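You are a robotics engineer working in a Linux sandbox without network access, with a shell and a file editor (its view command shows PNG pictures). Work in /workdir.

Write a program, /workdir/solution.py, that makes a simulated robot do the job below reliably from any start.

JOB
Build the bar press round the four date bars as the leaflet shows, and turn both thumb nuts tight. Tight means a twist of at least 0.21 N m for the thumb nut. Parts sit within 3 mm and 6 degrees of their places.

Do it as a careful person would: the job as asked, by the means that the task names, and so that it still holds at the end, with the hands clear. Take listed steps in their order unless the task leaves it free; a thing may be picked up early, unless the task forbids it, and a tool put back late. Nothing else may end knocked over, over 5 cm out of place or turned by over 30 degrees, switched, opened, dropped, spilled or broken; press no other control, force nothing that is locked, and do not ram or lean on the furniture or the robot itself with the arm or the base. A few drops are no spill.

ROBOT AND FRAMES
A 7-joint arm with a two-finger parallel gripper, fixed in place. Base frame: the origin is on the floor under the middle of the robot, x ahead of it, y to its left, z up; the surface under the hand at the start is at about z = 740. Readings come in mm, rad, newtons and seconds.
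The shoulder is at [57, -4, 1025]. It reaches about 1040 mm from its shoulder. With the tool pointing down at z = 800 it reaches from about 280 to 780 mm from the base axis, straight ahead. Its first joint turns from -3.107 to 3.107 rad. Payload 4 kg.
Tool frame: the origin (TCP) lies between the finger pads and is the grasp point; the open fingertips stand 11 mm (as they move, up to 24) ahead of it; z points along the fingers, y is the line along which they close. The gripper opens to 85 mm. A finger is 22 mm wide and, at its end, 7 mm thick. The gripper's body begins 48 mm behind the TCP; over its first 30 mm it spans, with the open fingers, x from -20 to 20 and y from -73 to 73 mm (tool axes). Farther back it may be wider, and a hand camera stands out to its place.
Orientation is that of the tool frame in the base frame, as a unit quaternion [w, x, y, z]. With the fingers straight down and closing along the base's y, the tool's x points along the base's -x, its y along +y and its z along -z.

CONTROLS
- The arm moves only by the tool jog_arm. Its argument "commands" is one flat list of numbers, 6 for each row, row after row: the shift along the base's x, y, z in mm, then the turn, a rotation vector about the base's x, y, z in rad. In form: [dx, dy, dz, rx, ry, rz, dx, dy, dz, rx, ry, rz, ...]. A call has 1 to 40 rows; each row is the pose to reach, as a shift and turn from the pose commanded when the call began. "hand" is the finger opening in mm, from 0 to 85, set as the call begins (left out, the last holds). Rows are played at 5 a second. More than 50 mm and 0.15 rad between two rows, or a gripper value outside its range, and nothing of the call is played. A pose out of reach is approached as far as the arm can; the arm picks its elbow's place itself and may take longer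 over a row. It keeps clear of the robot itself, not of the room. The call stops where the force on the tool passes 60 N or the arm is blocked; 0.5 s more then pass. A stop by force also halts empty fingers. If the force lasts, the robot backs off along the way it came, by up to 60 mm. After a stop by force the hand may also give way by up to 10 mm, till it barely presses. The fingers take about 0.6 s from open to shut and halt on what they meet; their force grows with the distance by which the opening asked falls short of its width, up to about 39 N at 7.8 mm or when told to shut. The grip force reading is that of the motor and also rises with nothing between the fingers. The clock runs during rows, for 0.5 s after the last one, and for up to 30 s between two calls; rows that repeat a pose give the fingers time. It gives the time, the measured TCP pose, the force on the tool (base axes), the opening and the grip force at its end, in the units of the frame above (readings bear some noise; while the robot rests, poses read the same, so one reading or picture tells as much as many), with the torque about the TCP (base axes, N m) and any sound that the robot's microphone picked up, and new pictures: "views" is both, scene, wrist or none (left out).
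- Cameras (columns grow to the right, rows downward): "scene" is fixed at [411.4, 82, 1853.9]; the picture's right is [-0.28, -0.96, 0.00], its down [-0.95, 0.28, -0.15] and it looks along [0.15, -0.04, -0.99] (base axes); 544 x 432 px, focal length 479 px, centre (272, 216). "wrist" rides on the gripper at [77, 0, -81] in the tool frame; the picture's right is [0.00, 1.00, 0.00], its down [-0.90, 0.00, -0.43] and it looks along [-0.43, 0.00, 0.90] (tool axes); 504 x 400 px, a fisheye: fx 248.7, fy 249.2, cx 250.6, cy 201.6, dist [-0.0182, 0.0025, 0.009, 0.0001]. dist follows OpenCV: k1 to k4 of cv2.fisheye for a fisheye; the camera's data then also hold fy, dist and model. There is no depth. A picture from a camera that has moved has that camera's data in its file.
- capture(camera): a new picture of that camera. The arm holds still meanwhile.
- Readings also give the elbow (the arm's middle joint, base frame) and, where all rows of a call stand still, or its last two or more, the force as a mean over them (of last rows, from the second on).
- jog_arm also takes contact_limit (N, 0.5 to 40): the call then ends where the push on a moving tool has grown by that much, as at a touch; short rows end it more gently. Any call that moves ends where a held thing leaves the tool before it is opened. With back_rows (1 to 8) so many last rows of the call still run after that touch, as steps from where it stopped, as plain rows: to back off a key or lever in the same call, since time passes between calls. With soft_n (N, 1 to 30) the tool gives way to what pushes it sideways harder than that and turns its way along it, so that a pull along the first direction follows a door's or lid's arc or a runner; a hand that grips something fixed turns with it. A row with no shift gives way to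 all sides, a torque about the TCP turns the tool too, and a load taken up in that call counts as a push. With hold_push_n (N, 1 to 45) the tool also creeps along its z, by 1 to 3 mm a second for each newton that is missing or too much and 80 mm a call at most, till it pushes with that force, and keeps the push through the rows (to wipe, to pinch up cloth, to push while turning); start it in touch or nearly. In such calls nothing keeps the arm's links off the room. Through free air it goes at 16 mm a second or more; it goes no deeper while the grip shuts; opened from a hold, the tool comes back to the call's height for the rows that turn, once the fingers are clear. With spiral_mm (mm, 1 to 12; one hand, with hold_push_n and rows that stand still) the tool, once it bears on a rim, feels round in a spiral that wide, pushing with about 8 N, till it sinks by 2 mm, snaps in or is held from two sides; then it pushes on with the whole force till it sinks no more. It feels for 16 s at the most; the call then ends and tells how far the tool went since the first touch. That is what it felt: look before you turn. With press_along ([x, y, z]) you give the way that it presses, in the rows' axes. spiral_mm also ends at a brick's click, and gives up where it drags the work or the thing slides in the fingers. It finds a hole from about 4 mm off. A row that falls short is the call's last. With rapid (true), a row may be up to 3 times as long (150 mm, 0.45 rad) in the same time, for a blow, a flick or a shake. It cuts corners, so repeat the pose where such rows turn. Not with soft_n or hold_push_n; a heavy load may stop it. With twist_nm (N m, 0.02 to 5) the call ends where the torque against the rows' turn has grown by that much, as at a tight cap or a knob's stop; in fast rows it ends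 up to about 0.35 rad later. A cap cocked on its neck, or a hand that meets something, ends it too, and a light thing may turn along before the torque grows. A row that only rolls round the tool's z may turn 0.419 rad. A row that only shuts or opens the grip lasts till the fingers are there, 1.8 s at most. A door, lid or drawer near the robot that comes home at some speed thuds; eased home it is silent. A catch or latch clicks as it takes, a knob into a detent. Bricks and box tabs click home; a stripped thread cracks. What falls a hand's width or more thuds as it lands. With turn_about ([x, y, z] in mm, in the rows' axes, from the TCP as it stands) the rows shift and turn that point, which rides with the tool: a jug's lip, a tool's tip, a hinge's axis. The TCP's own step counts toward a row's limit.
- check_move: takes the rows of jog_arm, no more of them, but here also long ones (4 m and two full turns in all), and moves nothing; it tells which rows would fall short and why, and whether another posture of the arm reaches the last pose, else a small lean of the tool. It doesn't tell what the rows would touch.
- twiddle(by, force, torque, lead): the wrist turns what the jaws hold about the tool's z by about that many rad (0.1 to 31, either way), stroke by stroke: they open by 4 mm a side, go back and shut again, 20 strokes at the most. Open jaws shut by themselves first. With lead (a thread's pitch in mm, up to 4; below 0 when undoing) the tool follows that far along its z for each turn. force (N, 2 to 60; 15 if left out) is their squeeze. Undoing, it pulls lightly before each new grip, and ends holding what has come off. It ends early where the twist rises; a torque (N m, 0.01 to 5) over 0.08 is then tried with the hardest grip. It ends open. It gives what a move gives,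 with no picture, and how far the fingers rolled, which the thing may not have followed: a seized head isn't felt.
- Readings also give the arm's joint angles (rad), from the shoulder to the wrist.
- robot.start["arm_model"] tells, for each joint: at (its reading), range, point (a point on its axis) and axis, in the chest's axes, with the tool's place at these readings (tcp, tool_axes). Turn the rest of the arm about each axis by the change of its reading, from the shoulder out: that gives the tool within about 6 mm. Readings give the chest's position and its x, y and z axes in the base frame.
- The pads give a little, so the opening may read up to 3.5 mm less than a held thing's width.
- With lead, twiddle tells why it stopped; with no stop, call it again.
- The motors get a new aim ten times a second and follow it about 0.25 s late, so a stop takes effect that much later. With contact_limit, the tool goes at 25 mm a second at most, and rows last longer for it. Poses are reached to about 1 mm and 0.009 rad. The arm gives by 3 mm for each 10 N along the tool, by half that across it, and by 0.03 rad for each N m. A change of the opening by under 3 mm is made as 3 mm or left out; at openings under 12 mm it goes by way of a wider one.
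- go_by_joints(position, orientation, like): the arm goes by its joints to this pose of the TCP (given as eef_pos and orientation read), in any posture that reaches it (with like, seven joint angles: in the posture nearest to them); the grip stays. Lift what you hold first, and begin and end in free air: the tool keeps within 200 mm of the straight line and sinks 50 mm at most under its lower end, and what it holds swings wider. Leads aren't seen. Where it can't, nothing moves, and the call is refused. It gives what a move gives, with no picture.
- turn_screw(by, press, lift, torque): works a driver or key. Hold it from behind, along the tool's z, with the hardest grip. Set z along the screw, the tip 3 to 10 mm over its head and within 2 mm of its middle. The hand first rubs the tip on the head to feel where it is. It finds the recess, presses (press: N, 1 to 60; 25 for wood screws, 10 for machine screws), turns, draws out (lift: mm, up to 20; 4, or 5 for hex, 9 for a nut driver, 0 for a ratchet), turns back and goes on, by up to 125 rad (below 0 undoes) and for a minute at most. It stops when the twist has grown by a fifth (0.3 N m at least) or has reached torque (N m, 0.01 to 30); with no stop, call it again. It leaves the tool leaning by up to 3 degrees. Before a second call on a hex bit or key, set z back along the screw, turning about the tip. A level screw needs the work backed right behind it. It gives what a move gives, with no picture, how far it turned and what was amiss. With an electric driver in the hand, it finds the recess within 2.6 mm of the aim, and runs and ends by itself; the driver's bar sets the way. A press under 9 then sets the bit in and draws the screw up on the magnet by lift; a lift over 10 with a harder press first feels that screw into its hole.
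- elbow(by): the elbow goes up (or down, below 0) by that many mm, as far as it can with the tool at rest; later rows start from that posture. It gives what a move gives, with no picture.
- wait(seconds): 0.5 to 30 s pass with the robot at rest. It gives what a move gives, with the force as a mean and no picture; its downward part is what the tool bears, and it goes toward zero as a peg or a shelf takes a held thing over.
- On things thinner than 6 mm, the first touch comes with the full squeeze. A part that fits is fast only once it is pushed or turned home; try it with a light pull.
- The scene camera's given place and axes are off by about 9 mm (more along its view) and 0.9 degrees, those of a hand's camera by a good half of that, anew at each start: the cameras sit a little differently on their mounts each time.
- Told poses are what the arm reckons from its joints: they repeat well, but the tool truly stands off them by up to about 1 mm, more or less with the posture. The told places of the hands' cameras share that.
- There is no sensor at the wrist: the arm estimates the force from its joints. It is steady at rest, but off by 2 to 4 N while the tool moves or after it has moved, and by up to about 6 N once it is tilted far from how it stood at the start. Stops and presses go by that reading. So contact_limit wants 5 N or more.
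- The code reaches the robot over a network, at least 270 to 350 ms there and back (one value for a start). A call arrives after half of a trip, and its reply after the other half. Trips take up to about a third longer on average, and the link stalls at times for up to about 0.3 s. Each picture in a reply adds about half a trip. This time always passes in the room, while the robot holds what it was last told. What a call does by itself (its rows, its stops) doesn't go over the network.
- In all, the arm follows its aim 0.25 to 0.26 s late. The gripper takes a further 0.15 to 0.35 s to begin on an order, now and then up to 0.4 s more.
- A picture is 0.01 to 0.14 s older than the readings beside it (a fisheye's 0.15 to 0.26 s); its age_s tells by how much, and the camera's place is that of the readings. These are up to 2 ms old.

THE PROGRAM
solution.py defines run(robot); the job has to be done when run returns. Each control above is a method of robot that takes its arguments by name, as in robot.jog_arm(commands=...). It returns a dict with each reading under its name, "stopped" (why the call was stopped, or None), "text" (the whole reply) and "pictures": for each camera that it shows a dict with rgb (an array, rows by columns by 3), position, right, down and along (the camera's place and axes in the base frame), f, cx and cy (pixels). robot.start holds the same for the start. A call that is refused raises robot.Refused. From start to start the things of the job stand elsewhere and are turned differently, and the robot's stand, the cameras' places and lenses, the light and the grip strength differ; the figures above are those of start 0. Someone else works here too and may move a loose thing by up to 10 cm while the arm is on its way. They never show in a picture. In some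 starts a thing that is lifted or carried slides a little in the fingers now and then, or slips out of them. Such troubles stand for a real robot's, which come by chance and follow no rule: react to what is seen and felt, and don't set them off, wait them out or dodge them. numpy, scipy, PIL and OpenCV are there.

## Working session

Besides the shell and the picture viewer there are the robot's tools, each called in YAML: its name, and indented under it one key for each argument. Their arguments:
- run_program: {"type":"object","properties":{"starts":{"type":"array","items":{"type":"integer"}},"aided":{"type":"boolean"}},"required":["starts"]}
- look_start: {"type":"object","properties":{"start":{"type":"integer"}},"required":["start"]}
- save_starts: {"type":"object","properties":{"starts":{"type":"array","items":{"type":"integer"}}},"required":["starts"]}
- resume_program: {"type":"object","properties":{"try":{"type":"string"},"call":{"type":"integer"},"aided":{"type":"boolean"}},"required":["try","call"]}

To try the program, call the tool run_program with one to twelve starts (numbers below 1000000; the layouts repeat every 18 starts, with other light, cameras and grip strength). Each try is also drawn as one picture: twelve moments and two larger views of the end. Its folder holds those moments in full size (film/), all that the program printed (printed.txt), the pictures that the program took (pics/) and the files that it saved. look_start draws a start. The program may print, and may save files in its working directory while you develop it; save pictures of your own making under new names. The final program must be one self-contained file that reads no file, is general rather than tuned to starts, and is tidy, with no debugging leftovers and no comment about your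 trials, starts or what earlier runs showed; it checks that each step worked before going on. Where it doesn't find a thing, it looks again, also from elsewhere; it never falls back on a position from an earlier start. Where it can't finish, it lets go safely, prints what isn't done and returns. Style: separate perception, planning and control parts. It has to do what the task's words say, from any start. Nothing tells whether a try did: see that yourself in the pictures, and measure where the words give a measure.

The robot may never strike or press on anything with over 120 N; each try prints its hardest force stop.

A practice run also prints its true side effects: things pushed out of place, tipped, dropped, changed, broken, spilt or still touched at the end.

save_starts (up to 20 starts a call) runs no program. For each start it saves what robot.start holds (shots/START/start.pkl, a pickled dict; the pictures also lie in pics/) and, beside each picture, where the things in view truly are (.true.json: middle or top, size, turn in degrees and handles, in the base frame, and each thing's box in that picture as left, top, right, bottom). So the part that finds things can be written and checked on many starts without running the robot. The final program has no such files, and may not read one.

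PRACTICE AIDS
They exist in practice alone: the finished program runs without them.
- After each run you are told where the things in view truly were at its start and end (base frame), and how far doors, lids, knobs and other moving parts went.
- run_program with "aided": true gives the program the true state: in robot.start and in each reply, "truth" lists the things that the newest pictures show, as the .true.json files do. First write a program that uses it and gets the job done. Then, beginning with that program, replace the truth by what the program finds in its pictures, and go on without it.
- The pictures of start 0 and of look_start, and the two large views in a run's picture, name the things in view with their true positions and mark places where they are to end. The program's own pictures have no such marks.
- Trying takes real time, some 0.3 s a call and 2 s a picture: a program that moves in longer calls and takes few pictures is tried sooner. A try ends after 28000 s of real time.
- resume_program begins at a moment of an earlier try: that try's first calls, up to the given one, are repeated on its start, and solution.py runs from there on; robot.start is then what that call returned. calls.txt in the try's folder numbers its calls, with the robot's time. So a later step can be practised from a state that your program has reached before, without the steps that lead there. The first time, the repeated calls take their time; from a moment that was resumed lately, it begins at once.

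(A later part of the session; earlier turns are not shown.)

run_program:
  starts: [130,131,132,133,134,135,136,137,138,139,140,141]
  aided: false

```text
start 130: the program ran to its end; ended at 1678 s after 484 calls; force stops 0; side effects: none; picture: runs/026_start130/film.png
truly, at the start (base frame, mm): press base middle [530.0, 0.0, 791.0], turned 10.0 degrees; grooved wall middle [641.0, 320.0, 762.0], turned -90.0 degrees; grooved wall middle [688.0, 320.0, 762.0], turned 90.0 degrees; parting plate middle [558.0, 408.0, 764.0], turned -90.0 degrees; parting plate middle [558.0, 364.0, 764.0], turned -90.0 degrees; parting plate middle [558.0, 320.0, 764.0], turned -90.0 degrees; parting plate middle [558.0, 276.0, 764.0], turned -90.0 degrees; parting plate middle [558.0, 232.0, 764.0], turned -90.0 degrees; date bar middle [456.0, 420.0, 758.0], turned -31.0 degrees; pressing block middle [448.0, -183.0, 765.0], turned -90.0 degrees; date bar middle [445.0, 348.0, 758.0], turned -90.0 degrees; pressing block middle [448.0, -241.0, 765.0], turned -90.0 degrees; date bar middle [445.0, 292.0, 758.0], turned -90.0 degrees; pressing block middle [448.0, -299.0, 765.0], turned -90.0 degrees; date bar middle [445.0, 236.0, 758.0], turned -90.0 degrees; pressing block middle [448.0, -357.0, 765.0], turned -90.0 degrees
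truly, at the end (base frame, mm): press base middle [530.0, 0.0, 791.0], turned 10.0 degrees; grooved wall middle [522.0, 48.0, 765.0], turned -170.0 degrees; grooved wall middle [539.0, -47.0, 765.0], turned 10.0 degrees; parting plate middle [461.0, -12.0, 767.0], turned -170.0 degrees; parting plate middle [600.0, 13.0, 767.0], turned -170.0 degrees; parting plate middle [565.0, 7.0, 767.0], turned -170.0 degrees; parting plate middle [530.0, 1.0, 767.0], turned -170.0 degrees; parting plate middle [496.0, -6.0, 767.0], turned -170.0 degrees; pressing block middle [479.0, -9.0, 788.0], turned -170.0 degrees; pressing block middle [512.0, -2.0, 788.0], turned -170.0 degrees; pressing block middle [546.0, 4.0, 788.0], turned -170.0 degrees; pressing block middle [583.0, 9.0, 788.0], turned -170.0 degrees; press bridge middle [530.0, 1.0, 812.0], turned 10.0 degrees; spacer collar middle [637.0, 20.0, 825.0], turned 175.0 degrees; spacer collar middle [424.0, -18.0, 825.0], turned -124.0 degrees; thumb nut middle [637.0, 19.0, 839.0], turned 127.0 degrees
the wall was moved; looking again
The press is built and both nuts are tight.
calls 485 pics 196 robot s 1677.8 real 2134 cpu 139

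start 131: the program ran to its end; ended at 1664 s after 487 calls; force stops 0; side effects: none; picture: runs/026_start131/film.png
truly, at the start (base frame, mm): press base middle [574.0, 21.0, 791.0], turned 172.0 degrees; grooved wall middle [691.0, 320.0, 762.0], turned -90.0 degrees; grooved wall middle [735.0, 280.0, 762.0], turned -92.0 degrees; parting plate middle [608.0, 408.0, 764.0], turned -90.0 degrees; parting plate middle [608.0, 364.0, 764.0], turned -90.0 degrees; parting plate middle [608.0, 320.0, 764.0], turned -90.0 degrees; parting plate middle [608.0, 276.0, 764.0], turned -90.0 degrees; parting plate middle [608.0, 232.0, 764.0], turned -90.0 degrees; date bar middle [495.0, 404.0, 758.0], turned -90.0 degrees; pressing block middle [503.0, -187.0, 765.0], turned -91.0 degrees; date bar middle [495.0, 348.0, 758.0], turned -90.0 degrees; pressing block middle [484.0, -248.0, 765.0], turned 70.0 degrees; date bar middle [475.0, 302.0, 758.0], turned 87.0 degrees; pressing block middle [501.0, -303.0, 765.0], turned -91.0 degrees; date bar middle [495.0, 236.0, 758.0], turned -90.0 degrees; pressing block middle [538.0, -380.0, 765.0], turned -34.0 degrees
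truly, at the end (base frame, mm): press base middle [574.0, 21.0, 791.0], turned 172.0 degrees; grooved wall middle [580.0, 69.0, 765.0], turned 172.0 degrees; grooved wall middle [567.0, -27.0, 765.0], turned -8.0 degrees; parting plate middle [643.0, 11.0, 767.0], turned -8.0 degrees; parting plate middle [504.0, 32.0, 767.0], turned -8.0 degrees; parting plate middle [608.0, 15.0, 767.0], turned -8.0 degrees; parting plate middle [574.0, 21.0, 767.0], turned -8.0 degrees; parting plate middle [539.0, 25.0, 767.0], turned -8.0 degrees; pressing block middle [555.0, 24.0, 788.0], turned -8.0 degrees; pressing block middle [522.0, 29.0, 788.0], turned 172.0 degrees; pressing block middle [627.0, 13.0, 788.0], turned -8.0 degrees; pressing block middle [591.0, 20.0, 788.0], turned 172.0 degrees; press bridge middle [574.0, 20.0, 812.0], turned -9.0 degrees; spacer collar middle [467.0, 36.0, 825.0], turned -96.0 degrees; spacer collar middle [680.0, 5.0, 826.0], turned -56.0 degrees; thumb nut middle [467.0, 37.0, 839.0], turned -110.0 degrees
the wall was moved; looking again
The press is built and both nuts are tight.
calls 488 pics 197 robot s 1664.1 real 2097 cpu 133

start 132: the program ran to its end; ended at 1604 s after 481 calls; force stops 0; side effects: none; picture: runs/026_start132/film.png
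truly, at the start (base frame, mm): press base middle [523.0, 38.0, 791.0], turned 154.0 degrees; grooved wall middle [641.0, 320.0, 762.0], turned -90.0 degrees; grooved wall middle [688.0, 320.0, 762.0], turned 90.0 degrees; parting plate middle [558.0, 408.0, 764.0], turned -90.0 degrees; parting plate middle [558.0, 364.0, 764.0], turned -90.0 degrees; parting plate middle [558.0, 320.0, 764.0], turned -90.0 degrees; parting plate middle [558.0, 276.0, 764.0], turned -90.0 degrees; parting plate middle [558.0, 232.0, 764.0], turned -90.0 degrees; date bar middle [506.0, 463.0, 750.0], turned -89.0 degrees; pressing block middle [439.0, -187.0, 765.0], turned -85.0 degrees; date bar middle [463.0, 384.0, 758.0], turned -25.0 degrees; pressing block middle [541.0, -242.0, 765.0], turned -4.0 degrees; date bar middle [445.0, 292.0, 758.0], turned -90.0 degrees; pressing block middle [402.0, -294.0, 765.0], turned -82.0 degrees; date bar middle [445.0, 236.0, 758.0], turned -90.0 degrees; pressing block middle [449.0, -409.0, 763.0], turned -66.0 degrees
truly, at the end (base frame, mm): press base middle [523.0, 38.0, 791.0], turned 154.0 degrees; grooved wall middle [544.0, 81.0, 765.0], turned 154.0 degrees; grooved wall middle [502.0, -6.0, 765.0], turned -26.0 degrees; parting plate middle [587.0, 8.0, 767.0], turned -26.0 degrees; parting plate middle [460.0, 68.0, 767.0], turned -26.0 degrees; parting plate middle [555.0, 23.0, 767.0], turned -26.0 degrees; parting plate middle [523.0, 38.0, 767.0], turned -26.0 degrees; parting plate middle [492.0, 54.0, 767.0], turned -26.0 degrees; pressing block middle [476.0, 62.0, 788.0], turned -26.0 degrees; pressing block middle [572.0, 15.0, 788.0], turned 154.0 degrees; pressing block middle [507.0, 46.0, 788.0], turned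 -26.0 degrees; pressing block middle [539.0, 31.0, 788.0], turned -26.0 degrees; press bridge middle [523.0, 39.0, 812.0], turned -26.0 degrees; spacer collar middle [621.0, -8.0, 824.0], turned -67.0 degrees; thumb nut middle [621.0, -9.0, 839.0], turned 114.0 degrees; thumb nut middle [426.0, 85.0, 840.0], turned 97.0 degrees
The press is built and both nuts are tight.
calls 482 pics 189 robot s 1603.6 real 2049 cpu 84

start 133: the program ran to its end; ended at 2506 s after 665 calls; force stops 0; side effects: none; picture: runs/026_start133/film.png
truly, at the start (base frame, mm): press base middle [509.0, 77.0, 791.0], turned -101.0 degrees; grooved wall middle [637.0, 367.0, 762.0], turned -91.0 degrees; grooved wall middle [684.0, 367.0, 762.0], turned 89.0 degrees; parting plate middle [555.0, 456.0, 764.0], turned -91.0 degrees; parting plate middle [555.0, 412.0, 764.0], turned -91.0 degrees; parting plate middle [554.0, 368.0, 764.0], turned -91.0 degrees; parting plate middle [554.0, 324.0, 764.0], turned -91.0 degrees; parting plate middle [553.0, 280.0, 764.0], turned -91.0 degrees; date bar middle [502.0, 508.0, 754.0], turned 89.0 degrees; pressing block middle [389.0, -142.0, 764.0], turned 85.0 degrees; date bar middle [627.0, 501.0, 756.0], turned 76.0 degrees; pressing block middle [453.0, -235.0, 765.0], turned 168.0 degrees; date bar middle [441.0, 342.0, 758.0], turned -91.0 degrees; pressing block middle [389.0, -332.0, 764.0], turned 111.0 degrees; date bar middle [440.0, 286.0, 758.0], turned -91.0 degrees; pressing block middle [483.0, -330.0, 765.0], turned -42.0 degrees
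truly, at the end (base frame, mm): press base middle [509.0, 77.0, 791.0], turned -100.0 degrees; grooved wall middle [461.0, 86.0, 765.0], turned -100.0 degrees; grooved wall middle [556.0, 68.0, 765.0], turned 80.0 degrees; parting plate middle [495.0, 8.0, 767.0], turned -100.0 degrees; parting plate middle [521.0, 146.0, 767.0], turned -100.0 degrees; parting plate middle [516.0, 112.0, 767.0], turned -100.0 degrees; parting plate middle [509.0, 77.0, 767.0], turned -100.0 degrees; parting plate middle [502.0, 43.0, 767.0], turned -100.0 degrees; pressing block middle [512.0, 94.0, 788.0], turned 80.0 degrees; pressing block middle [500.0, 24.0, 788.0], turned -100.0 degrees; pressing block middle [519.0, 129.0, 788.0], turned 80.0 degrees; pressing block middle [507.0, 60.0, 788.0], turned -100.0 degrees; press bridge middle [508.0, 77.0, 812.0], turned 80.0 degrees; spacer collar middle [528.0, 184.0, 826.0], turned -53.0 degrees; spacer collar middle [490.0, -30.0, 825.0], turned -86.0 degrees; thumb nut middle [528.0, 183.0, 840.0], turned 127.0 degrees
the bar isn't held as it should be (opening 26.8 mm); looking again
the bar isn't held as it should be (opening 27.2 mm); looking again
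there was no way to take the beam as it lay; looking again
the beam isn't where it was; looking again
there was no way to take the beam as it lay; looking again
the beam isn't where it was; looking again
the beam isn't where it was; looking again
there was no way to take the beam as it lay; looking again
the spacer was moved; looking again
The press is built and both nuts are tight.
calls 666 pics 309 robot s 2505.5 real 3244 cpu 510

start 134: the program ran to its end; ended at 1622 s after 480 calls; force stops 0; side effects: none; picture: runs/026_start134/film.png
truly, at the start (base frame, mm): press base middle [659.0, -11.0, 791.0], turned -91.0 degrees; grooved wall middle [747.0, 236.0, 762.0], turned 91.0 degrees; grooved wall middle [788.0, 270.0, 762.0], turned 90.0 degrees; parting plate middle [658.0, 358.0, 764.0], turned -90.0 degrees; parting plate middle [658.0, 314.0, 764.0], turned -90.0 degrees; parting plate middle [658.0, 270.0, 764.0], turned -90.0 degrees; parting plate middle [658.0, 226.0, 764.0], turned -90.0 degrees; parting plate middle [658.0, 182.0, 764.0], turned -90.0 degrees; date bar middle [547.0, 410.0, 756.0], turned 127.0 degrees; pressing block middle [556.0, -244.0, 765.0], turned -93.0 degrees; date bar middle [545.0, 298.0, 758.0], turned -90.0 degrees; pressing block middle [553.0, -302.0, 765.0], turned -93.0 degrees; date bar middle [545.0, 242.0, 758.0], turned -90.0 degrees; pressing block middle [606.0, -358.0, 765.0], turned 97.0 degrees; date bar middle [545.0, 186.0, 758.0], turned -90.0 degrees; pressing block middle [505.0, -437.0, 765.0], turned -24.0 degrees
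truly, at the end (base frame, mm): press base middle [659.0, -11.0, 791.0], turned -91.0 degrees; grooved wall middle [610.0, -10.0, 765.0], turned -91.0 degrees; grooved wall middle [707.0, -11.0, 765.0], turned 89.0 degrees; parting plate middle [659.0, -81.0, 767.0], turned -91.0 degrees; parting plate middle [661.0, 60.0, 767.0], turned -91.0 degrees; parting plate middle [659.0, -45.0, 767.0], turned -91.0 degrees; parting plate middle [659.0, 24.0, 767.0], turned -91.0 degrees; parting plate middle [659.0, -10.0, 767.0], turned -91.0 degrees; pressing block middle [660.0, 8.0, 788.0], turned -91.0 degrees; pressing block middle [660.0, -27.0, 788.0], turned -91.0 degrees; pressing block middle [659.0, -62.0, 788.0], turned 89.0 degrees; pressing block middle [661.0, 43.0, 788.0], turned 89.0 degrees; press bridge middle [659.0, -10.0, 812.0], turned -91.0 degrees; spacer collar middle [661.0, 97.0, 826.0], turned -166.0 degrees; spacer collar middle [658.0, -119.0, 825.0], turned -8.0 degrees; thumb nut middle [657.0, -119.0, 839.0], turned 67.0 degrees
The press is built and both nuts are tight.
calls 481 pics 186 robot s 1622.1 real 2083 cpu 95

start 135: the program ran to its end; ended at 1758 s after 515 calls; force stops 0; side effects: none; picture: runs/026_start135/film.png
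truly, at the start (base frame, mm): press base middle [636.0, 20.0, 791.0], turned -10.0 degrees; grooved wall middle [691.0, 320.0, 762.0], turned -90.0 degrees; grooved wall middle [732.0, 289.0, 762.0], turned -89.0 degrees; parting plate middle [608.0, 408.0, 764.0], turned -90.0 degrees; parting plate middle [608.0, 364.0, 764.0], turned -90.0 degrees; parting plate middle [608.0, 320.0, 764.0], turned -90.0 degrees; parting plate middle [608.0, 276.0, 764.0], turned -90.0 degrees; parting plate middle [608.0, 232.0, 764.0], turned -90.0 degrees; date bar middle [511.0, 420.0, 758.0], turned 53.0 degrees; pressing block middle [684.0, -183.0, 765.0], turned 94.0 degrees; date bar middle [495.0, 348.0, 758.0], turned -90.0 degrees; pressing block middle [498.0, -241.0, 765.0], turned -90.0 degrees; date bar middle [495.0, 292.0, 758.0], turned -90.0 degrees; pressing block middle [498.0, -299.0, 765.0], turned -90.0 degrees; date bar middle [495.0, 236.0, 758.0], turned -90.0 degrees; pressing block middle [474.0, -394.0, 765.0], turned 175.0 degrees
truly, at the end (base frame, mm): press base middle [636.0, 20.0, 791.0], turned -9.0 degrees; grooved wall middle [644.0, 67.0, 765.0], turned 171.0 degrees; grooved wall middle [629.0, -28.0, 765.0], turned -9.0 degrees; parting plate middle [567.0, 32.0, 767.0], turned -9.0 degrees; parting plate middle [705.0, 8.0, 767.0], turned -9.0 degrees; parting plate middle [671.0, 14.0, 767.0], turned -9.0 degrees; parting plate middle [636.0, 20.0, 767.0], turned -9.0 degrees; parting plate middle [602.0, 25.0, 767.0], turned -9.0 degrees; pressing block middle [619.0, 24.0, 788.0], turned 171.0 degrees; pressing block middle [655.0, 18.0, 788.0], turned -9.0 degrees; pressing block middle [583.0, 29.0, 788.0], turned -9.0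 degrees; pressing block middle [689.0, 13.0, 788.0], turned -9.0 degrees; press bridge middle [636.0, 21.0, 812.0], turned -9.0 degrees; spacer collar middle [530.0, 37.0, 826.0], turned -69.0 degrees; spacer collar middle [743.0, 3.0, 825.0], turned -54.0 degrees; thumb nut middle [529.0, 37.0, 840.0], turned 133.0 degrees
The press is built and both nuts are tight.
calls 516 pics 199 robot s 1757.5 real 2197 cpu 95

start 136: the program ran to its end; ended at 2299 s after 632 calls; force stops 0; side effects: none; picture: runs/026_start136/film.png
truly, at the start (base frame, mm): press base middle [646.0, 128.0, 791.0], turned 3.0 degrees; grooved wall middle [741.0, 370.0, 762.0], turned -90.0 degrees; grooved wall middle [788.0, 370.0, 762.0], turned 90.0 degrees; parting plate middle [658.0, 458.0, 764.0], turned -90.0 degrees; parting plate middle [658.0, 414.0, 764.0], turned -90.0 degrees; parting plate middle [658.0, 370.0, 764.0], turned -90.0 degrees; parting plate middle [658.0, 326.0, 764.0], turned -90.0 degrees; parting plate middle [658.0, 282.0, 764.0], turned -90.0 degrees; date bar middle [545.0, 454.0, 758.0], turned -90.0 degrees; pressing block middle [548.0, -133.0, 765.0], turned -90.0 degrees; date bar middle [545.0, 398.0, 758.0], turned -90.0 degrees; pressing block middle [531.0, -225.0, 765.0], turned -2.0 degrees; date bar middle [529.0, 522.0, 753.0], turned -87.0 degrees; pressing block middle [540.0, -344.0, 765.0], turned 179.0 degrees; date bar middle [545.0, 286.0, 758.0], turned -90.0 degrees; pressing block middle [597.0, -322.0, 765.0], turned 18.0 degrees
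truly, at the end (base frame, mm): press base middle [641.0, 127.0, 791.0], turned 3.0 degrees; grooved wall middle [639.0, 176.0, 765.0], turned -177.0 degrees; grooved wall middle [644.0, 80.0, 765.0], turned 3.0 degrees; parting plate middle [712.0, 130.0, 767.0], turned 3.0 degrees; parting plate middle [571.0, 124.0, 767.0], turned 3.0 degrees; parting plate middle [676.0, 129.0, 767.0], turned 3.0 degrees; parting plate middle [641.0, 128.0, 767.0], turned 3.0 degrees; parting plate middle [606.0, 125.0, 767.0], turned 3.0 degrees; pressing block middle [589.0, 126.0, 788.0], turned 2.0 degrees; pressing block middle [623.0, 128.0, 788.0], turned -177.0 degrees; pressing block middle [695.0, 131.0, 788.0], turned 3.0 degrees; pressing block middle [659.0, 129.0, 788.0], turned -177.0 degrees; press bridge middle [642.0, 127.0, 812.0], turned 2.0 degrees; spacer collar middle [748.0, 133.0, 825.0], turned 100.0 degrees; thumb nut middle [749.0, 132.0, 839.0], turned 143.0 degrees; press leaflet middle [944.0, 72.0, 873.0], turned -91.0 degrees
the plate isn't where it was; looking again
the bar has left the hand; looking again
the block isn't held as it should be (opening 0.0 mm); looking again
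the arm was stopped on its way: stopped in row 4: the held thing left the tool; the commanded pose is now the measured one; looking again
the nut isn't held as it should be (opening 0.0 mm); looking again
the arm was stopped on its way: stopped in row 19: the held thing left the tool; the commanded pose is now the measured one; looking again
The press is built and both nuts are tight.
calls 633 pics 279 robot s 2299.2 real 3052 cpu 376

start 137: the program ran to its end; ended at 1655 s after 479 calls; force stops 0; side effects: none; picture: runs/026_start137/film.png
truly, at the start (base frame, mm): press base middle [563.0, 161.0, 791.0], turned -27.0 degrees; grooved wall middle [691.0, 420.0, 762.0], turned -90.0 degrees; grooved wall middle [738.0, 420.0, 762.0], turned 90.0 degrees; parting plate middle [608.0, 508.0, 764.0], turned -90.0 degrees; parting plate middle [608.0, 464.0, 764.0], turned -90.0 degrees; parting plate middle [608.0, 420.0, 764.0], turned -90.0 degrees; parting plate middle [608.0, 376.0, 764.0], turned -90.0 degrees; parting plate middle [608.0, 332.0, 764.0], turned -90.0 degrees; date bar middle [526.0, 542.0, 758.0], turned 12.0 degrees; pressing block middle [442.0, -98.0, 765.0], turned -69.0 degrees; date bar middle [495.0, 448.0, 758.0], turned -90.0 degrees; pressing block middle [501.0, -149.0, 765.0], turned -84.0 degrees; date bar middle [495.0, 392.0, 758.0], turned -90.0 degrees; pressing block middle [462.0, -223.0, 765.0], turned -69.0 degrees; date bar middle [495.0, 336.0, 758.0], turned -90.0 degrees; pressing block middle [484.0, -299.0, 765.0], turned 93.0 degrees
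truly, at the end (base frame, mm): press base middle [563.0, 162.0, 791.0], turned -27.0 degrees; grooved wall middle [585.0, 205.0, 765.0], turned 154.0 degrees; grooved wall middle [542.0, 119.0, 765.0], turned -27.0 degrees; parting plate middle [627.0, 131.0, 767.0], turned -27.0 degrees; parting plate middle [502.0, 194.0, 767.0], turned -27.0 degrees; parting plate middle [596.0, 147.0, 767.0], turned -27.0 degrees; parting plate middle [564.0, 162.0, 767.0], turned -27.0 degrees; parting plate middle [533.0, 178.0, 767.0], turned -26.0 degrees; pressing block middle [516.0, 186.0, 788.0], turned -27.0 degrees; pressing block middle [612.0, 137.0, 788.0], turned -27.0 degrees; pressing block middle [547.0, 170.0, 788.0], turned -26.0 degrees; pressing block middle [580.0, 154.0, 788.0], turned 154.0 degrees; press bridge middle [564.0, 162.0, 812.0], turned -27.0 degrees; spacer collar middle [660.0, 114.0, 825.0], turned -93.0 degrees; spacer collar middle [467.0, 211.0, 825.0], turned 152.0 degrees; thumb nut middle [467.0, 210.0, 840.0], turned 23.0 degrees
the bar was moved; looking again
The press is built and both nuts are tight.
calls 480 pics 196 robot s 1655.0 real 2122 cpu 117

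start 138: the program ran to its end; ended at 1811 s after 535 calls; force stops 0; side effects: none; picture: runs/026_start138/film.png
truly, at the start (base frame, mm): press base middle [524.0, 113.0, 791.0], turned 161.0 degrees; grooved wall middle [641.0, 420.0, 762.0], turned -90.0 degrees; grooved wall middle [688.0, 420.0, 762.0], turned 90.0 degrees; parting plate middle [558.0, 508.0, 764.0], turned -90.0 degrees; parting plate middle [558.0, 464.0, 764.0], turned -90.0 degrees; parting plate middle [558.0, 420.0, 764.0], turned -90.0 degrees; parting plate middle [558.0, 376.0, 764.0], turned -90.0 degrees; parting plate middle [558.0, 332.0, 764.0], turned -90.0 degrees; date bar middle [445.0, 504.0, 758.0], turned -90.0 degrees; pressing block middle [433.0, -100.0, 765.0], turned -78.0 degrees; date bar middle [445.0, 448.0, 758.0], turned -90.0 degrees; pressing block middle [445.0, -156.0, 765.0], turned -78.0 degrees; date bar middle [631.0, 564.0, 754.0], turned 97.0 degrees; pressing block middle [457.0, -213.0, 765.0], turned -78.0 degrees; date bar middle [440.0, 391.0, 758.0], turned -109.0 degrees; pressing block middle [497.0, -290.0, 765.0], turned 24.0 degrees
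truly, at the end (base frame, mm): press base middle [524.0, 113.0, 791.0], turned 161.0 degrees; grooved wall middle [539.0, 159.0, 765.0], turned 161.0 degrees; grooved wall middle [508.0, 67.0, 765.0], turned -19.0 degrees; parting plate middle [590.0, 91.0, 767.0], turned -18.0 degrees; parting plate middle [458.0, 136.0, 767.0], turned 161.0 degrees; parting plate middle [557.0, 101.0, 767.0], turned -18.0 degrees; parting plate middle [524.0, 113.0, 767.0], turned -19.0 degrees; parting plate middle [491.0, 124.0, 767.0], turned -18.0 degrees; pressing block middle [474.0, 130.0, 788.0], turned -19.0 degrees; pressing block middle [540.0, 108.0, 788.0], turned -19.0 degrees; pressing block middle [508.0, 119.0, 788.0], turned -18.0 degrees; pressing block middle [574.0, 96.0, 788.0], turned 162.0 degrees; press bridge middle [524.0, 113.0, 812.0], turned -19.0 degrees; spacer collar middle [626.0, 79.0, 825.0], turned -63.0 degrees; spacer collar middle [422.0, 148.0, 825.0], turned -48.0 degrees; thumb nut middle [626.0, 79.0, 840.0], turned 44.0 degrees
the plate isn't held as it should be (opening 0.0 mm); looking again
the bar was moved; looking again
The press is built and both nuts are tight.
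calls 536 pics 217 robot s 1810.7 real 2308 cpu 158

start 139: the program ran to its end; ended at 1646 s after 478 calls; force stops 0; side effects: none; picture: runs/026_start139/film.png
truly, at the start (base frame, mm): press base middle [572.0, 36.0, 791.0], turned -18.0 degrees; grooved wall middle [691.0, 320.0, 762.0], turned -90.0 degrees; grooved wall middle [738.0, 320.0, 762.0], turned 90.0 degrees; parting plate middle [608.0, 408.0, 764.0], turned -90.0 degrees; parting plate middle [608.0, 364.0, 764.0], turned -90.0 degrees; parting plate middle [608.0, 320.0, 764.0], turned -90.0 degrees; parting plate middle [608.0, 276.0, 764.0], turned -90.0 degrees; parting plate middle [608.0, 232.0, 764.0], turned -90.0 degrees; date bar middle [514.0, 450.0, 757.0], turned -153.0 degrees; pressing block middle [498.0, -183.0, 765.0], turned -90.0 degrees; date bar middle [495.0, 348.0, 758.0], turned -90.0 degrees; pressing block middle [610.0, -383.0, 765.0], turned -77.0 degrees; date bar middle [495.0, 292.0, 758.0], turned -90.0 degrees; pressing block middle [450.0, -252.0, 765.0], turned -53.0 degrees; date bar middle [495.0, 236.0, 758.0], turned -90.0 degrees; pressing block middle [483.0, -400.0, 764.0], turned 138.0 degrees
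truly, at the end (base frame, mm): press base middle [572.0, 36.0, 791.0], turned -18.0 degrees; grooved wall middle [587.0, 82.0, 765.0], turned 162.0 degrees; grooved wall middle [557.0, -9.0, 765.0], turned -18.0 degrees; parting plate middle [639.0, 15.0, 767.0], turned -18.0 degrees; parting plate middle [505.0, 58.0, 767.0], turned -18.0 degrees; parting plate middle [605.0, 25.0, 767.0], turned -18.0 degrees; parting plate middle [572.0, 36.0, 767.0], turned -18.0 degrees; parting plate middle [538.0, 48.0, 767.0], turned -18.0 degrees; pressing block middle [555.0, 43.0, 788.0], turned -18.0 degrees; pressing block middle [588.0, 32.0, 788.0], turned -18.0 degrees; pressing block middle [522.0, 53.0, 788.0], turned -18.0 degrees; pressing block middle [622.0, 21.0, 788.0], turned -17.0 degrees; press bridge middle [572.0, 36.0, 812.0], turned 162.0 degrees; spacer collar middle [675.0, 3.0, 825.0], turned -126.0 degrees; spacer collar middle [469.0, 70.0, 825.0], turned -137.0 degrees; thumb nut middle [469.0, 70.0, 840.0], turned 169.0 degrees
the wall was moved; looking again
The press is built and both nuts are tight.
calls 479 pics 195 robot s 1645.8 real 2043 cpu 138

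start 140: the program ran to its end; ended at 1959 s after 564 calls; force stops 0; side effects: none; picture: runs/026_start140/film.png
truly, at the start (base frame, mm): press base middle [639.0, 89.0, 791.0], turned 165.0 degrees; grooved wall middle [691.0, 420.0, 762.0], turned -90.0 degrees; grooved wall middle [738.0, 420.0, 762.0], turned 90.0 degrees; parting plate middle [608.0, 508.0, 764.0], turned -90.0 degrees; parting plate middle [608.0, 464.0, 764.0], turned -90.0 degrees; parting plate middle [608.0, 420.0, 764.0], turned -90.0 degrees; parting plate middle [608.0, 376.0, 764.0], turned -90.0 degrees; parting plate middle [608.0, 332.0, 764.0], turned -90.0 degrees; date bar middle [495.0, 504.0, 758.0], turned -90.0 degrees; pressing block middle [507.0, -100.0, 765.0], turned -92.0 degrees; date bar middle [495.0, 448.0, 758.0], turned -90.0 degrees; pressing block middle [505.0, -158.0, 765.0], turned -92.0 degrees; date bar middle [495.0, 392.0, 758.0], turned -90.0 degrees; pressing block middle [536.0, -224.0, 765.0], turned 94.0 degrees; date bar middle [495.0, 336.0, 758.0], turned -90.0 degrees; pressing block middle [500.0, -301.0, 765.0], turned 74.0 degrees
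truly, at the end (base frame, mm): press base middle [639.0, 89.0, 791.0], turned 165.0 degrees; grooved wall middle [652.0, 136.0, 765.0], turned 165.0 degrees; grooved wall middle [627.0, 43.0, 765.0], turned -15.0 degrees; parting plate middle [708.0, 71.0, 767.0], turned -15.0 degrees; parting plate middle [572.0, 107.0, 767.0], turned -15.0 degrees; parting plate middle [674.0, 80.0, 767.0], turned -15.0 degrees; parting plate middle [639.0, 89.0, 767.0], turned -15.0 degrees; parting plate middle [606.0, 99.0, 767.0], turned -15.0 degrees; pressing block middle [588.0, 104.0, 788.0], turned -15.0 degrees; pressing block middle [657.0, 86.0, 788.0], turned -15.0 degrees; pressing block middle [690.0, 76.0, 788.0], turned 165.0 degrees; pressing block middle [622.0, 94.0, 788.0], turned 165.0 degrees; press bridge middle [640.0, 90.0, 812.0], turned -15.0 degrees; spacer collar middle [744.0, 62.0, 825.0], turned 158.0 degrees; spacer collar middle [535.0, 117.0, 826.0], turned 99.0 degrees; thumb nut middle [743.0, 61.0, 839.0], turned 170.0 degrees
the block isn't held as it should be (opening 0.0 mm); looking again
The press is built and both nuts are tight.
calls 565 pics 224 robot s 1959.0 real 2580 cpu 147

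start 141: the program ran to its end; ended at 1842 s after 534 calls; force stops 0; side effects: none; picture: runs/026_start141/film.png
truly, at the start (base frame, mm): press base middle [540.0, -62.0, 791.0], turned 111.0 degrees; grooved wall middle [641.0, 220.0, 762.0], turned -90.0 degrees; grooved wall middle [688.0, 220.0, 762.0], turned 90.0 degrees; parting plate middle [558.0, 308.0, 764.0], turned -90.0 degrees; parting plate middle [558.0, 264.0, 764.0], turned -90.0 degrees; parting plate middle [558.0, 220.0, 764.0], turned -90.0 degrees; parting plate middle [558.0, 176.0, 764.0], turned -90.0 degrees; parting plate middle [558.0, 132.0, 764.0], turned -90.0 degrees; date bar middle [620.0, 367.0, 754.0], turned -68.0 degrees; pressing block middle [418.0, -530.0, 761.0], turned 62.0 degrees; date bar middle [427.0, 276.0, 758.0], turned 169.0 degrees; pressing block middle [409.0, -332.0, 765.0], turned -121.0 degrees; date bar middle [445.0, 192.0, 758.0], turned -90.0 degrees; pressing block middle [417.0, -407.0, 765.0], turned -90.0 degrees; date bar middle [445.0, 136.0, 758.0], turned -90.0 degrees; pressing block middle [449.0, -465.0, 765.0], turned -90.0 degrees
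truly, at the end (base frame, mm): press base middle [540.0, -62.0, 791.0], turned 111.0 degrees; grooved wall middle [586.0, -45.0, 765.0], turned 111.0 degrees; grooved wall middle [495.0, -79.0, 765.0], turned -69.0 degrees; parting plate middle [565.0, -128.0, 767.0], turned -69.0 degrees; parting plate middle [516.0, 4.0, 767.0], turned -70.0 degrees; parting plate middle [553.0, -95.0, 767.0], turned -69.0 degrees; parting plate middle [541.0, -62.0, 767.0], turned -69.0 degrees; parting plate middle [529.0, -29.0, 767.0], turned -69.0 degrees; pressing block middle [560.0, -111.0, 788.0], turned 111.0 degrees; pressing block middle [522.0, -12.0, 788.0], turned -69.0 degrees; pressing block middle [534.0, -45.0, 788.0], turned -69.0 degrees; pressing block middle [547.0, -78.0, 788.0], turned -69.0 degrees; press bridge middle [541.0, -62.0, 812.0], turned -70.0 degrees; spacer collar middle [579.0, -163.0, 825.0], turned 39.0 degrees; spacer collar middle [503.0, 40.0, 825.0], turned -65.0 degrees; thumb nut middle [502.0, 39.0, 840.0], turned 5.0 degrees
The press is built and both nuts are tight.
calls 535 pics 209 robot s 1842.3 real 2524 cpu 88
```

```bash
cd /workdir && ls runs | tail -14 && ls runs/026_start133 && cat nn.sh
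```

```text
025_start122
025_start123
026_start130
026_start131
026_start132
026_start133
026_start134
026_start135
026_start136
026_start137
026_start138
026_start139
026_start140
026_start141
calls.txt
dbg.pkl
film
film.png
log.pkl
notes.txt
pics
printed.txt
solution.py
#!/bin/bash
# nn.sh run from to [all]: notes between calls
f=$(ls -d /workdir/runs/$1*/notes.txt | head -1)
awk -v a=${2:-0} -v b=${3:-99999} -v all=${4:-} '{n=$1; gsub(/[\[\]]/,"",n); if(n+0>=a && n+0<=b && (all!="" || $0 ~ /^\[/)) print}' $f | sed 's/  */ /g; s/\[ /[/g; s/ \]/]/g; s/.views.: .wrist./W/; s/.contact_limit./cl/' | cut -c1-${W:-190}
```

View /workdir/runs/026_start136/film.png

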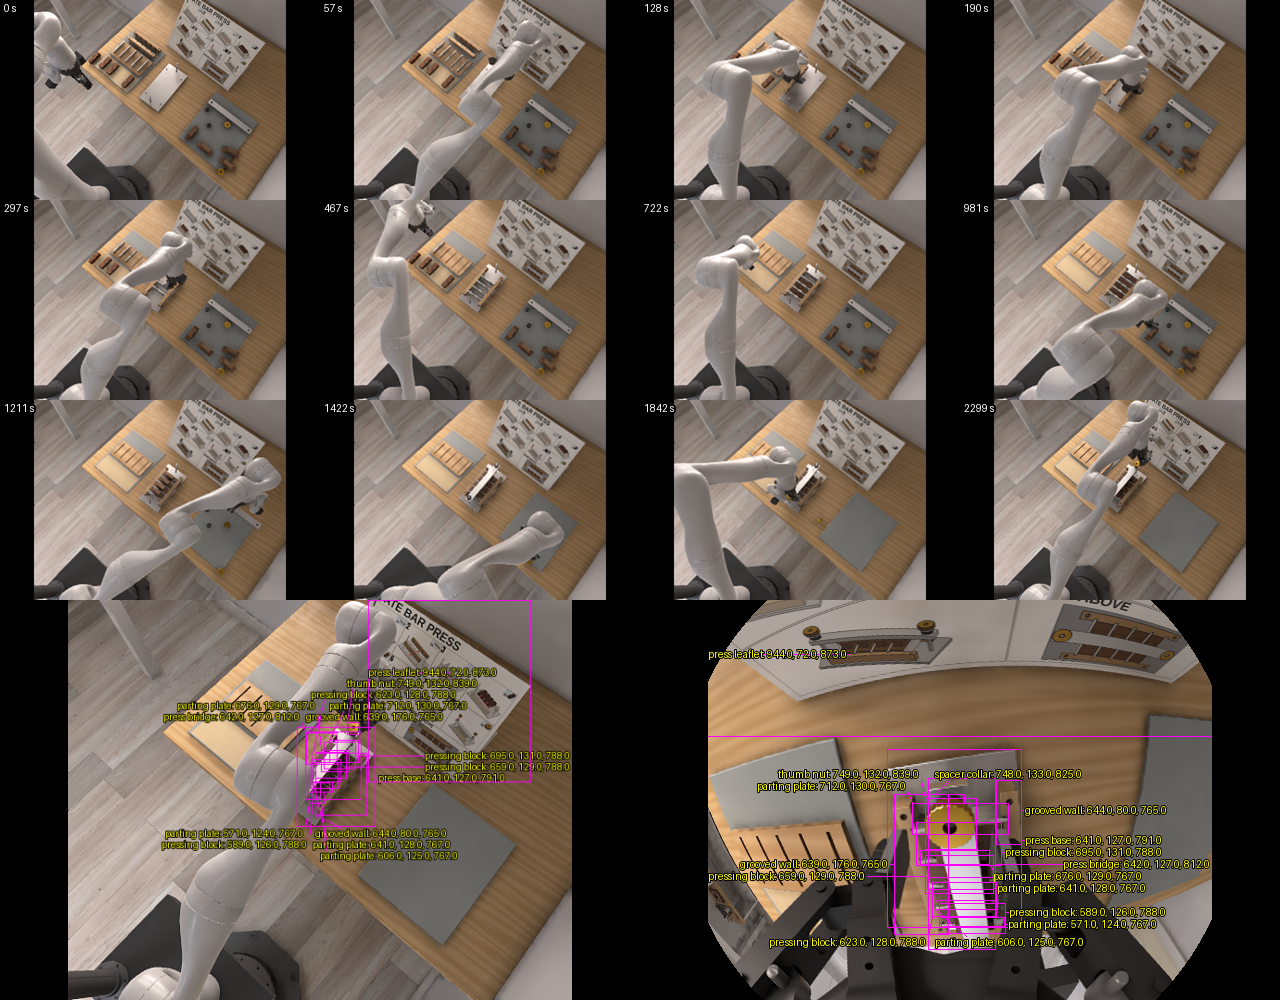

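```bash
cd /workdir && for r in runs/026_*; do echo == $r; grep -n -i -E "twiddle" $r/calls.txt | tail -3 | cut -c1-260; done 2>/dev/null | head -60
```

```text
== runs/026_start130
473:473 1628.2 s twiddle
478:478 1651.4 s twiddle
483:483 1676.3 s twiddle
== runs/026_start131
476:476 1617.5 s twiddle
481:481 1640.2 s twiddle
486:486 1662.7 s twiddle
== runs/026_start132
470:470 1557.8 s twiddle
475:475 1580.8 s twiddle
480:480 1602.2 s twiddle
== runs/026_start133
654:654 2459.2 s twiddle
659:659 2481.8 s twiddle
664:664 2504.1 s twiddle
== runs/026_start134
469:469 1576.6 s twiddle
474:474 1598.5 s twiddle
479:479 1620.8 s twiddle
== runs/026_start135
504:504 1709.2 s twiddle
509:509 1732.8 s twiddle
514:514 1756.0 s twiddle
== runs/026_start136
621:621 2247.9 s twiddle
626:626 2273.8 s twiddle
631:631 2297.5 s twiddle
== runs/026_start137
468:468 1609.2 s twiddle
473:473 1631.6 s twiddle
478:478 1653.5 s twiddle
== runs/026_start138
524:524 1763.8 s twiddle
529:529 1787.9 s twiddle
534:534 1809.3 s twiddle
== runs/026_start139
467:467 1599.4 s twiddle
472:472 1622.6 s twiddle
477:477 1644.3 s twiddle
== runs/026_start140
553:553 1912.0 s twiddle
558:558 1934.3 s twiddle
563:563 1957.5 s twiddle
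== runs/026_start141
523:523 1798.0 s twiddle
528:528 1819.9 s twiddle
533:533 1841.1 s twiddle
```

```bash
cd /workdir && grep -v "^\[" runs/026_start133/notes.txt | cut -c1-200 | grep -n -i -E "beam|bar|drag" | head -120
```

```text
(no output)
```

```bash
cd /workdir && cat dev/dbg.py | head -120; wc -l runs/026_start133/notes.txt; grep -n -E "looking again|TROUBLE|Retry" runs/026_start133/notes.txt | cut -c1-200
```

```text
# ---------------- development only ----------------
import pickle as _pk, time as _tm, traceback as _tb
np.set_printoptions(suppress=True, linewidth=220, precision=2)
_LOG=[]; _CALLS=[]; _NOTES=[]; _FITS=[]
def _d(t): return f"{t.shape.name} {t.centre[0]:.1f} {t.centre[1]:.1f} {t.centre[2]:.1f} y{heading(t.place[:3,0])/DEG:.1f} t{tilt(t.place)/DEG:.1f} s{t.score:.2f}"
def _note(*a): _NOTES.append(f"[{len(_LOG)-1}] "+' '.join(str(x) for x in a))
def _truth(t):
    for r in _LOG[::-1]:
        if r.get('truth'):
            c=[q for q in r['truth'] if t.shape.name.replace('beam','bridge') in q['name'] and np.linalg.norm(t.centre-q['centre'])<25]
            if c: q=min(c,key=lambda q:np.linalg.norm(t.centre-q['centre'])); return f"| true d{t.centre-q['centre']} y{q['yaw']:.0f} t{q['tilt']}"
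            return '| ?'
    return ''
def _keep(tag,views,things): _FITS.append((len(_LOG)-1,tag,[v.n for v in views],[(t.shape.name,t.place.copy(),t.score) for t in things]))
class _Robot:
    def __init__(s,r): s._r=r; s.start=r.start; s.Refused=r.Refused; _LOG.append(r.start); _CALLS.append(('start',{})); r.start['n']=0
    def __getattr__(s,name):
        def call(**kw):
            r=getattr(s._r,name)(**kw); r['n']=len(_LOG); _LOG.append(r); _CALLS.append((name,kw))
            l,y=lean_and_yaw(tool_place(r)); st=(r['stopped'] or '')
            st='TOUCH' if 'changed by as much' in st else st[:250]
            k={a:(round(b,1) if isinstance(b,float) else b) for a,b in kw.items() if a!='commands' and b!='none'}
            c=np.array(kw['commands'][-6:-3]) if 'commands' in kw else ''
            _NOTES.append(f"   {len(_LOG)-1} {name[:3]} {r['time_s']:.0f}s {c} {k or ''} -> {r['eef_pos']} l{l[:2]/DEG} y{y/DEG:.1f} F{r['force']} g{r['finger_gap']}/{r['finger_force']} q7 {r['joint angles'][6]} {st} {r.get('fingers rolled','')}"+(' TEXT '+' '.join(l for l in r['text'].split('\n') if not l.startswith(('time_s','eef','orient','force','finger_','joint','elbow','chest','truth')))[:400] if name=='twiddle' or 'spiral_mm' in kw else ''))
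            return r
        return call
def _wrap(owner,name,after=None,before=None):
    f=getattr(owner,name) if owner is not None else globals()[name]
    def g(*a,**k):
        if before: before(*a,**k)
        r=f(*a,**k)
        if after: after(r,*a,**k)
        return r
    if owner is None: globals()[name]=g
    else: setattr(owner,name,g)
_S={'deep':0}
_wrap(View,'__init__',lambda r,s,c,rep: setattr(s,'n',rep.get('n')))
def _a(r,s,g,v,*a,**k):
    if not _S['deep']: _note('settle',_d(r),_truth(r)); _keep('settle',v,[r])
_wrap(Scene,'examine',_a)
def _a(r,s,v,*a): _S['deep']=0; _note('loose',len(s.loose),s.low,s.high,'; '.join(_d(t) for t in s.things)); _keep('survey',v,s.things)
_wrap(Scene,'fallen_parts',lambda r,*a:_note('fallen','; '.join(_d(t)+' c%.2f '%a[0].credit(t)+_truth(t) for t in sorted(r,key=lambda t:-a[0].credit(t))[:3])))
_wrap(Scene,'find_loose',_a,lambda *a:_S.update(deep=1))
def _a(r,s,v,*a): _note('press',r,'moved',(s.base.place-_S['b'])[:3,3],_d(s.base)); _keep('press',v,s.press)
_wrap(Scene,'follow_press',_a,lambda s,*a:_S.update(b=s.base.place.copy()))
def _a(r,shape,grip,view,*a):
    r,sl=r; g=inverse(view.tool)@r.place; _note('held SLID' if sl else 'held',_d(r),'d',apply(g,shape.centre)-apply(grip,shape.centre),rotation_vector(g@inverse(grip))/DEG,_truth(r)); _keep('held',[view],[r])
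_wrap(None,'fit_held',_a)
def _a(r,c,b,v): _note('calib',_d(r),c.mount[:3,3],rotation_vector(inverse(c.told_mount)@c.mount)/DEG,_truth(r)); _S['mount']=c.mount; _S['wood']=c.wood
_wrap(None,'calibrate',_a)
def _a(r,s,part):
    if r is None: _note('plan none')
    else: g=inverse(r.grip); _note('plan',f'cost {r.cost:.1f} open {r.opening:.0f} at',apply(g,Z*finger_reach(r.handling.width)),'lean',np.round(tilt(g@DOWN)/DEG),'tool lean',np.round(tilt(r.tool@DOWN)/DEG),r.handling.width,r.up,f'{_tm.process_time()-_S["t"]:.1f}s')
_wrap(Builder,'plan',_a,lambda *a:_S.update(t=_tm.process_time()))
def _a(t,s,shape,seat,v):
    if t is not None: _note('SEATED',_d(t),'off',(inverse(seat)@t.place)[:3,3],_truth(t)); _keep('seated',v,s.press+[t])
_wrap(Scene,'seated',_a)
_wrap(None,'speckle_height',lambda r,*a: r and _note('speckle',r))
_wrap(Builder,'height_over',lambda r,s,seat:_note('height %.1f'%r,(inverse(s.scene.base.place@seat)@s.arm.tool@s.grip)[:2,3]))
def _b(s,shape):
    _note('=====',shape.name)
    if _DROP.get('stop')==shape.name: raise Unfinished('stop on purpose')
_wrap(Builder,'build_in',None,_b)
_wrap(Builder,'put_aside',None,lambda s:_note('PUT ASIDE'))
_wrap(Trouble,'__init__',None,lambda s,*a:_note('TROUBLE',*a))
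_wrap(Builder,'run_down',None,lambda s,way,f,tw:_note('run down',way,tw,[(inverse(s.scene.base.place)@t.place)[:3,3] for t in s.scene.built if t.shape is NUT]))
_wrap(Builder,'touch_down',lambda r,*a:_note('touch %.1f'%r))
_DROP={}   # name: how many are dropped on purpose
_MODES={}
#DROPS
_BASES={0: (671.0, 44.0), 1: (672.0, 34.0), 2: (468.0, 94.0), 3: (471.0, 87.0), 4: (530.0, 0.0), 5: (574.0, 21.0), 6: (523.0, 38.0), 7: (509.0, 77.0), 8: (659.0, -11.0), 9: (636.0, 20.0), 10: (646.0, 128.0), 11: (563.0, 161.0), 12: (524.0, 113.0), 13: (572.0, 36.0), 14: (639.0, 89.0), 15: (540.0, -62.0), 16: (597.0, 8.0), 17: (585.0, 67.0)}
_rng=np.random.default_rng()
def _a(s):
    n=s.held.shape.name
    if _DROP.get(n,0)>0:
        _DROP[n]-=1; arm=s.arm; goal=arm.above(free_seats(s.scene,s.held.shape)[0]@inverse(s.grip)); f=_rng.uniform(0,0.9)*(_rng.random()<.7)
        way=(goal[:3,3]-arm.tool[:3,3])*(1,1,0); turn=np.clip(rotation_vector(goal@inverse(arm.tool))[2],-1,1)
        _note('DROP',n,round(f,2)); arm.move(shifted(arm.tool,way*f)@pose(turn=-Z*turn*f)); arm.move(shifted(arm.tool,unit(way)*(110 if f else 3)),hand=float(s.pick.handling.width+8)); arm.set_hand(0)
        raise Trouble('dropped on purpose')
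_wrap(Builder,'over_seat',None,_a)
def _nutdiag(s):
    arm=s.arm
    for nut in [t for t in s.scene.built if t.shape is NUT]:
        yaw=heading(nut.centre-s.scene.base.centre)
        if abs(wrap(yaw-middle_yaw(nut.centre)))>2.2: continue
        tool=tool_pose(nut.place[:3,3]+Z*(HANDLING[NUT].tip+finger_reach(29)),yaw)
        arm.travel(tool,hand=42); arm.feel(tool,4,8); out=[]
        def ny():
            arm.jog([[0]*6]*2,views='wrist'); c=[q['yaw'] for q in arm.reply.get('truth',[]) if 'nut' in q['name'] and np.linalg.norm(nut.centre-q['centre'])<12]
            return c[0] if c else None
        out.append(f'yaw {ny()}')
        for th in (0.12,0.21,0.27,0.33,0.45,0.7):
            arm.move(tool@pose(turn=-Z*0.4),10); arm.move(tool@pose(turn=-Z*0.25),10); t0=arm.reply['torque'][2]
            arm.set_hand(0); t1=arm.reply['torque'][2]; y0=arm.yaw
            arm.jog([[0,0,0,0,0,-0.03*k] for k in range(1,21)],twist_nm=th); st=arm.reply['stopped']; t2=arm.reply['torque'][2]; f=arm.reply['finger_force']; dy=(y0-arm.yaw)/DEG
            arm.set_hand(42); out.append(f"| {th} {'STOP' if st else 'no'} r{dy:.0f} t{t0},{t1},{t2} f{f} yaw {ny()}")
        _note('NUTDIAG',*out); arm.rise()
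_tighten=Builder.tighten
def _t(s):
    try: return _tighten(s)
    finally:
        if _DROP.get('diag'): _nutdiag(s)
Builder.tighten=_t
_run=run
def run(robot):
    t=_tm.time()
    b=[q for q in robot.start.get('truth',[]) if 'base' in q['name']]
    if b: _DROP.update(_MODES.get(min(_BASES,key=lambda k:np.linalg.norm(np.subtract(_BASES[k],b[0]['centre'][:2]))),{}))
    try: _run(_Robot(robot))
    except Exception: _NOTES.append(_tb.format_exc()); print(_tb.format_exc()[-600:])
    print('calls',len(_LOG),'pics',sum(bool(r.get('pictures')) for r in _LOG),'robot s',_LOG[-1]['time_s'],'real',round(_tm.time()-t),'cpu',round(_tm.process_time()))
    open('notes.txt','w').write('\n'.join(_NOTES)+'\n')
    _pk.dump(_LOG,open('log.pkl','wb')); _pk.dump((_CALLS,_FITS,_S),open('dbg.pkl','wb'))
1044 runs/026_start133/notes.txt
345:[215] TROUBLE the bar isn't held as it should be (opening 26.8 mm)
407:[265] TROUBLE the bar isn't held as it should be (opening 27.2 mm)
679:[428] TROUBLE there was no way to take the beam as it lay
697:[440] TROUBLE the beam isn't where it was
715:[452] TROUBLE there was no way to take the beam as it lay
733:[464] TROUBLE the beam isn't where it was
751:[476] TROUBLE the beam isn't where it was
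769:[488] TROUBLE there was no way to take the beam as it lay
823:[521] TROUBLE the spacer was moved
```

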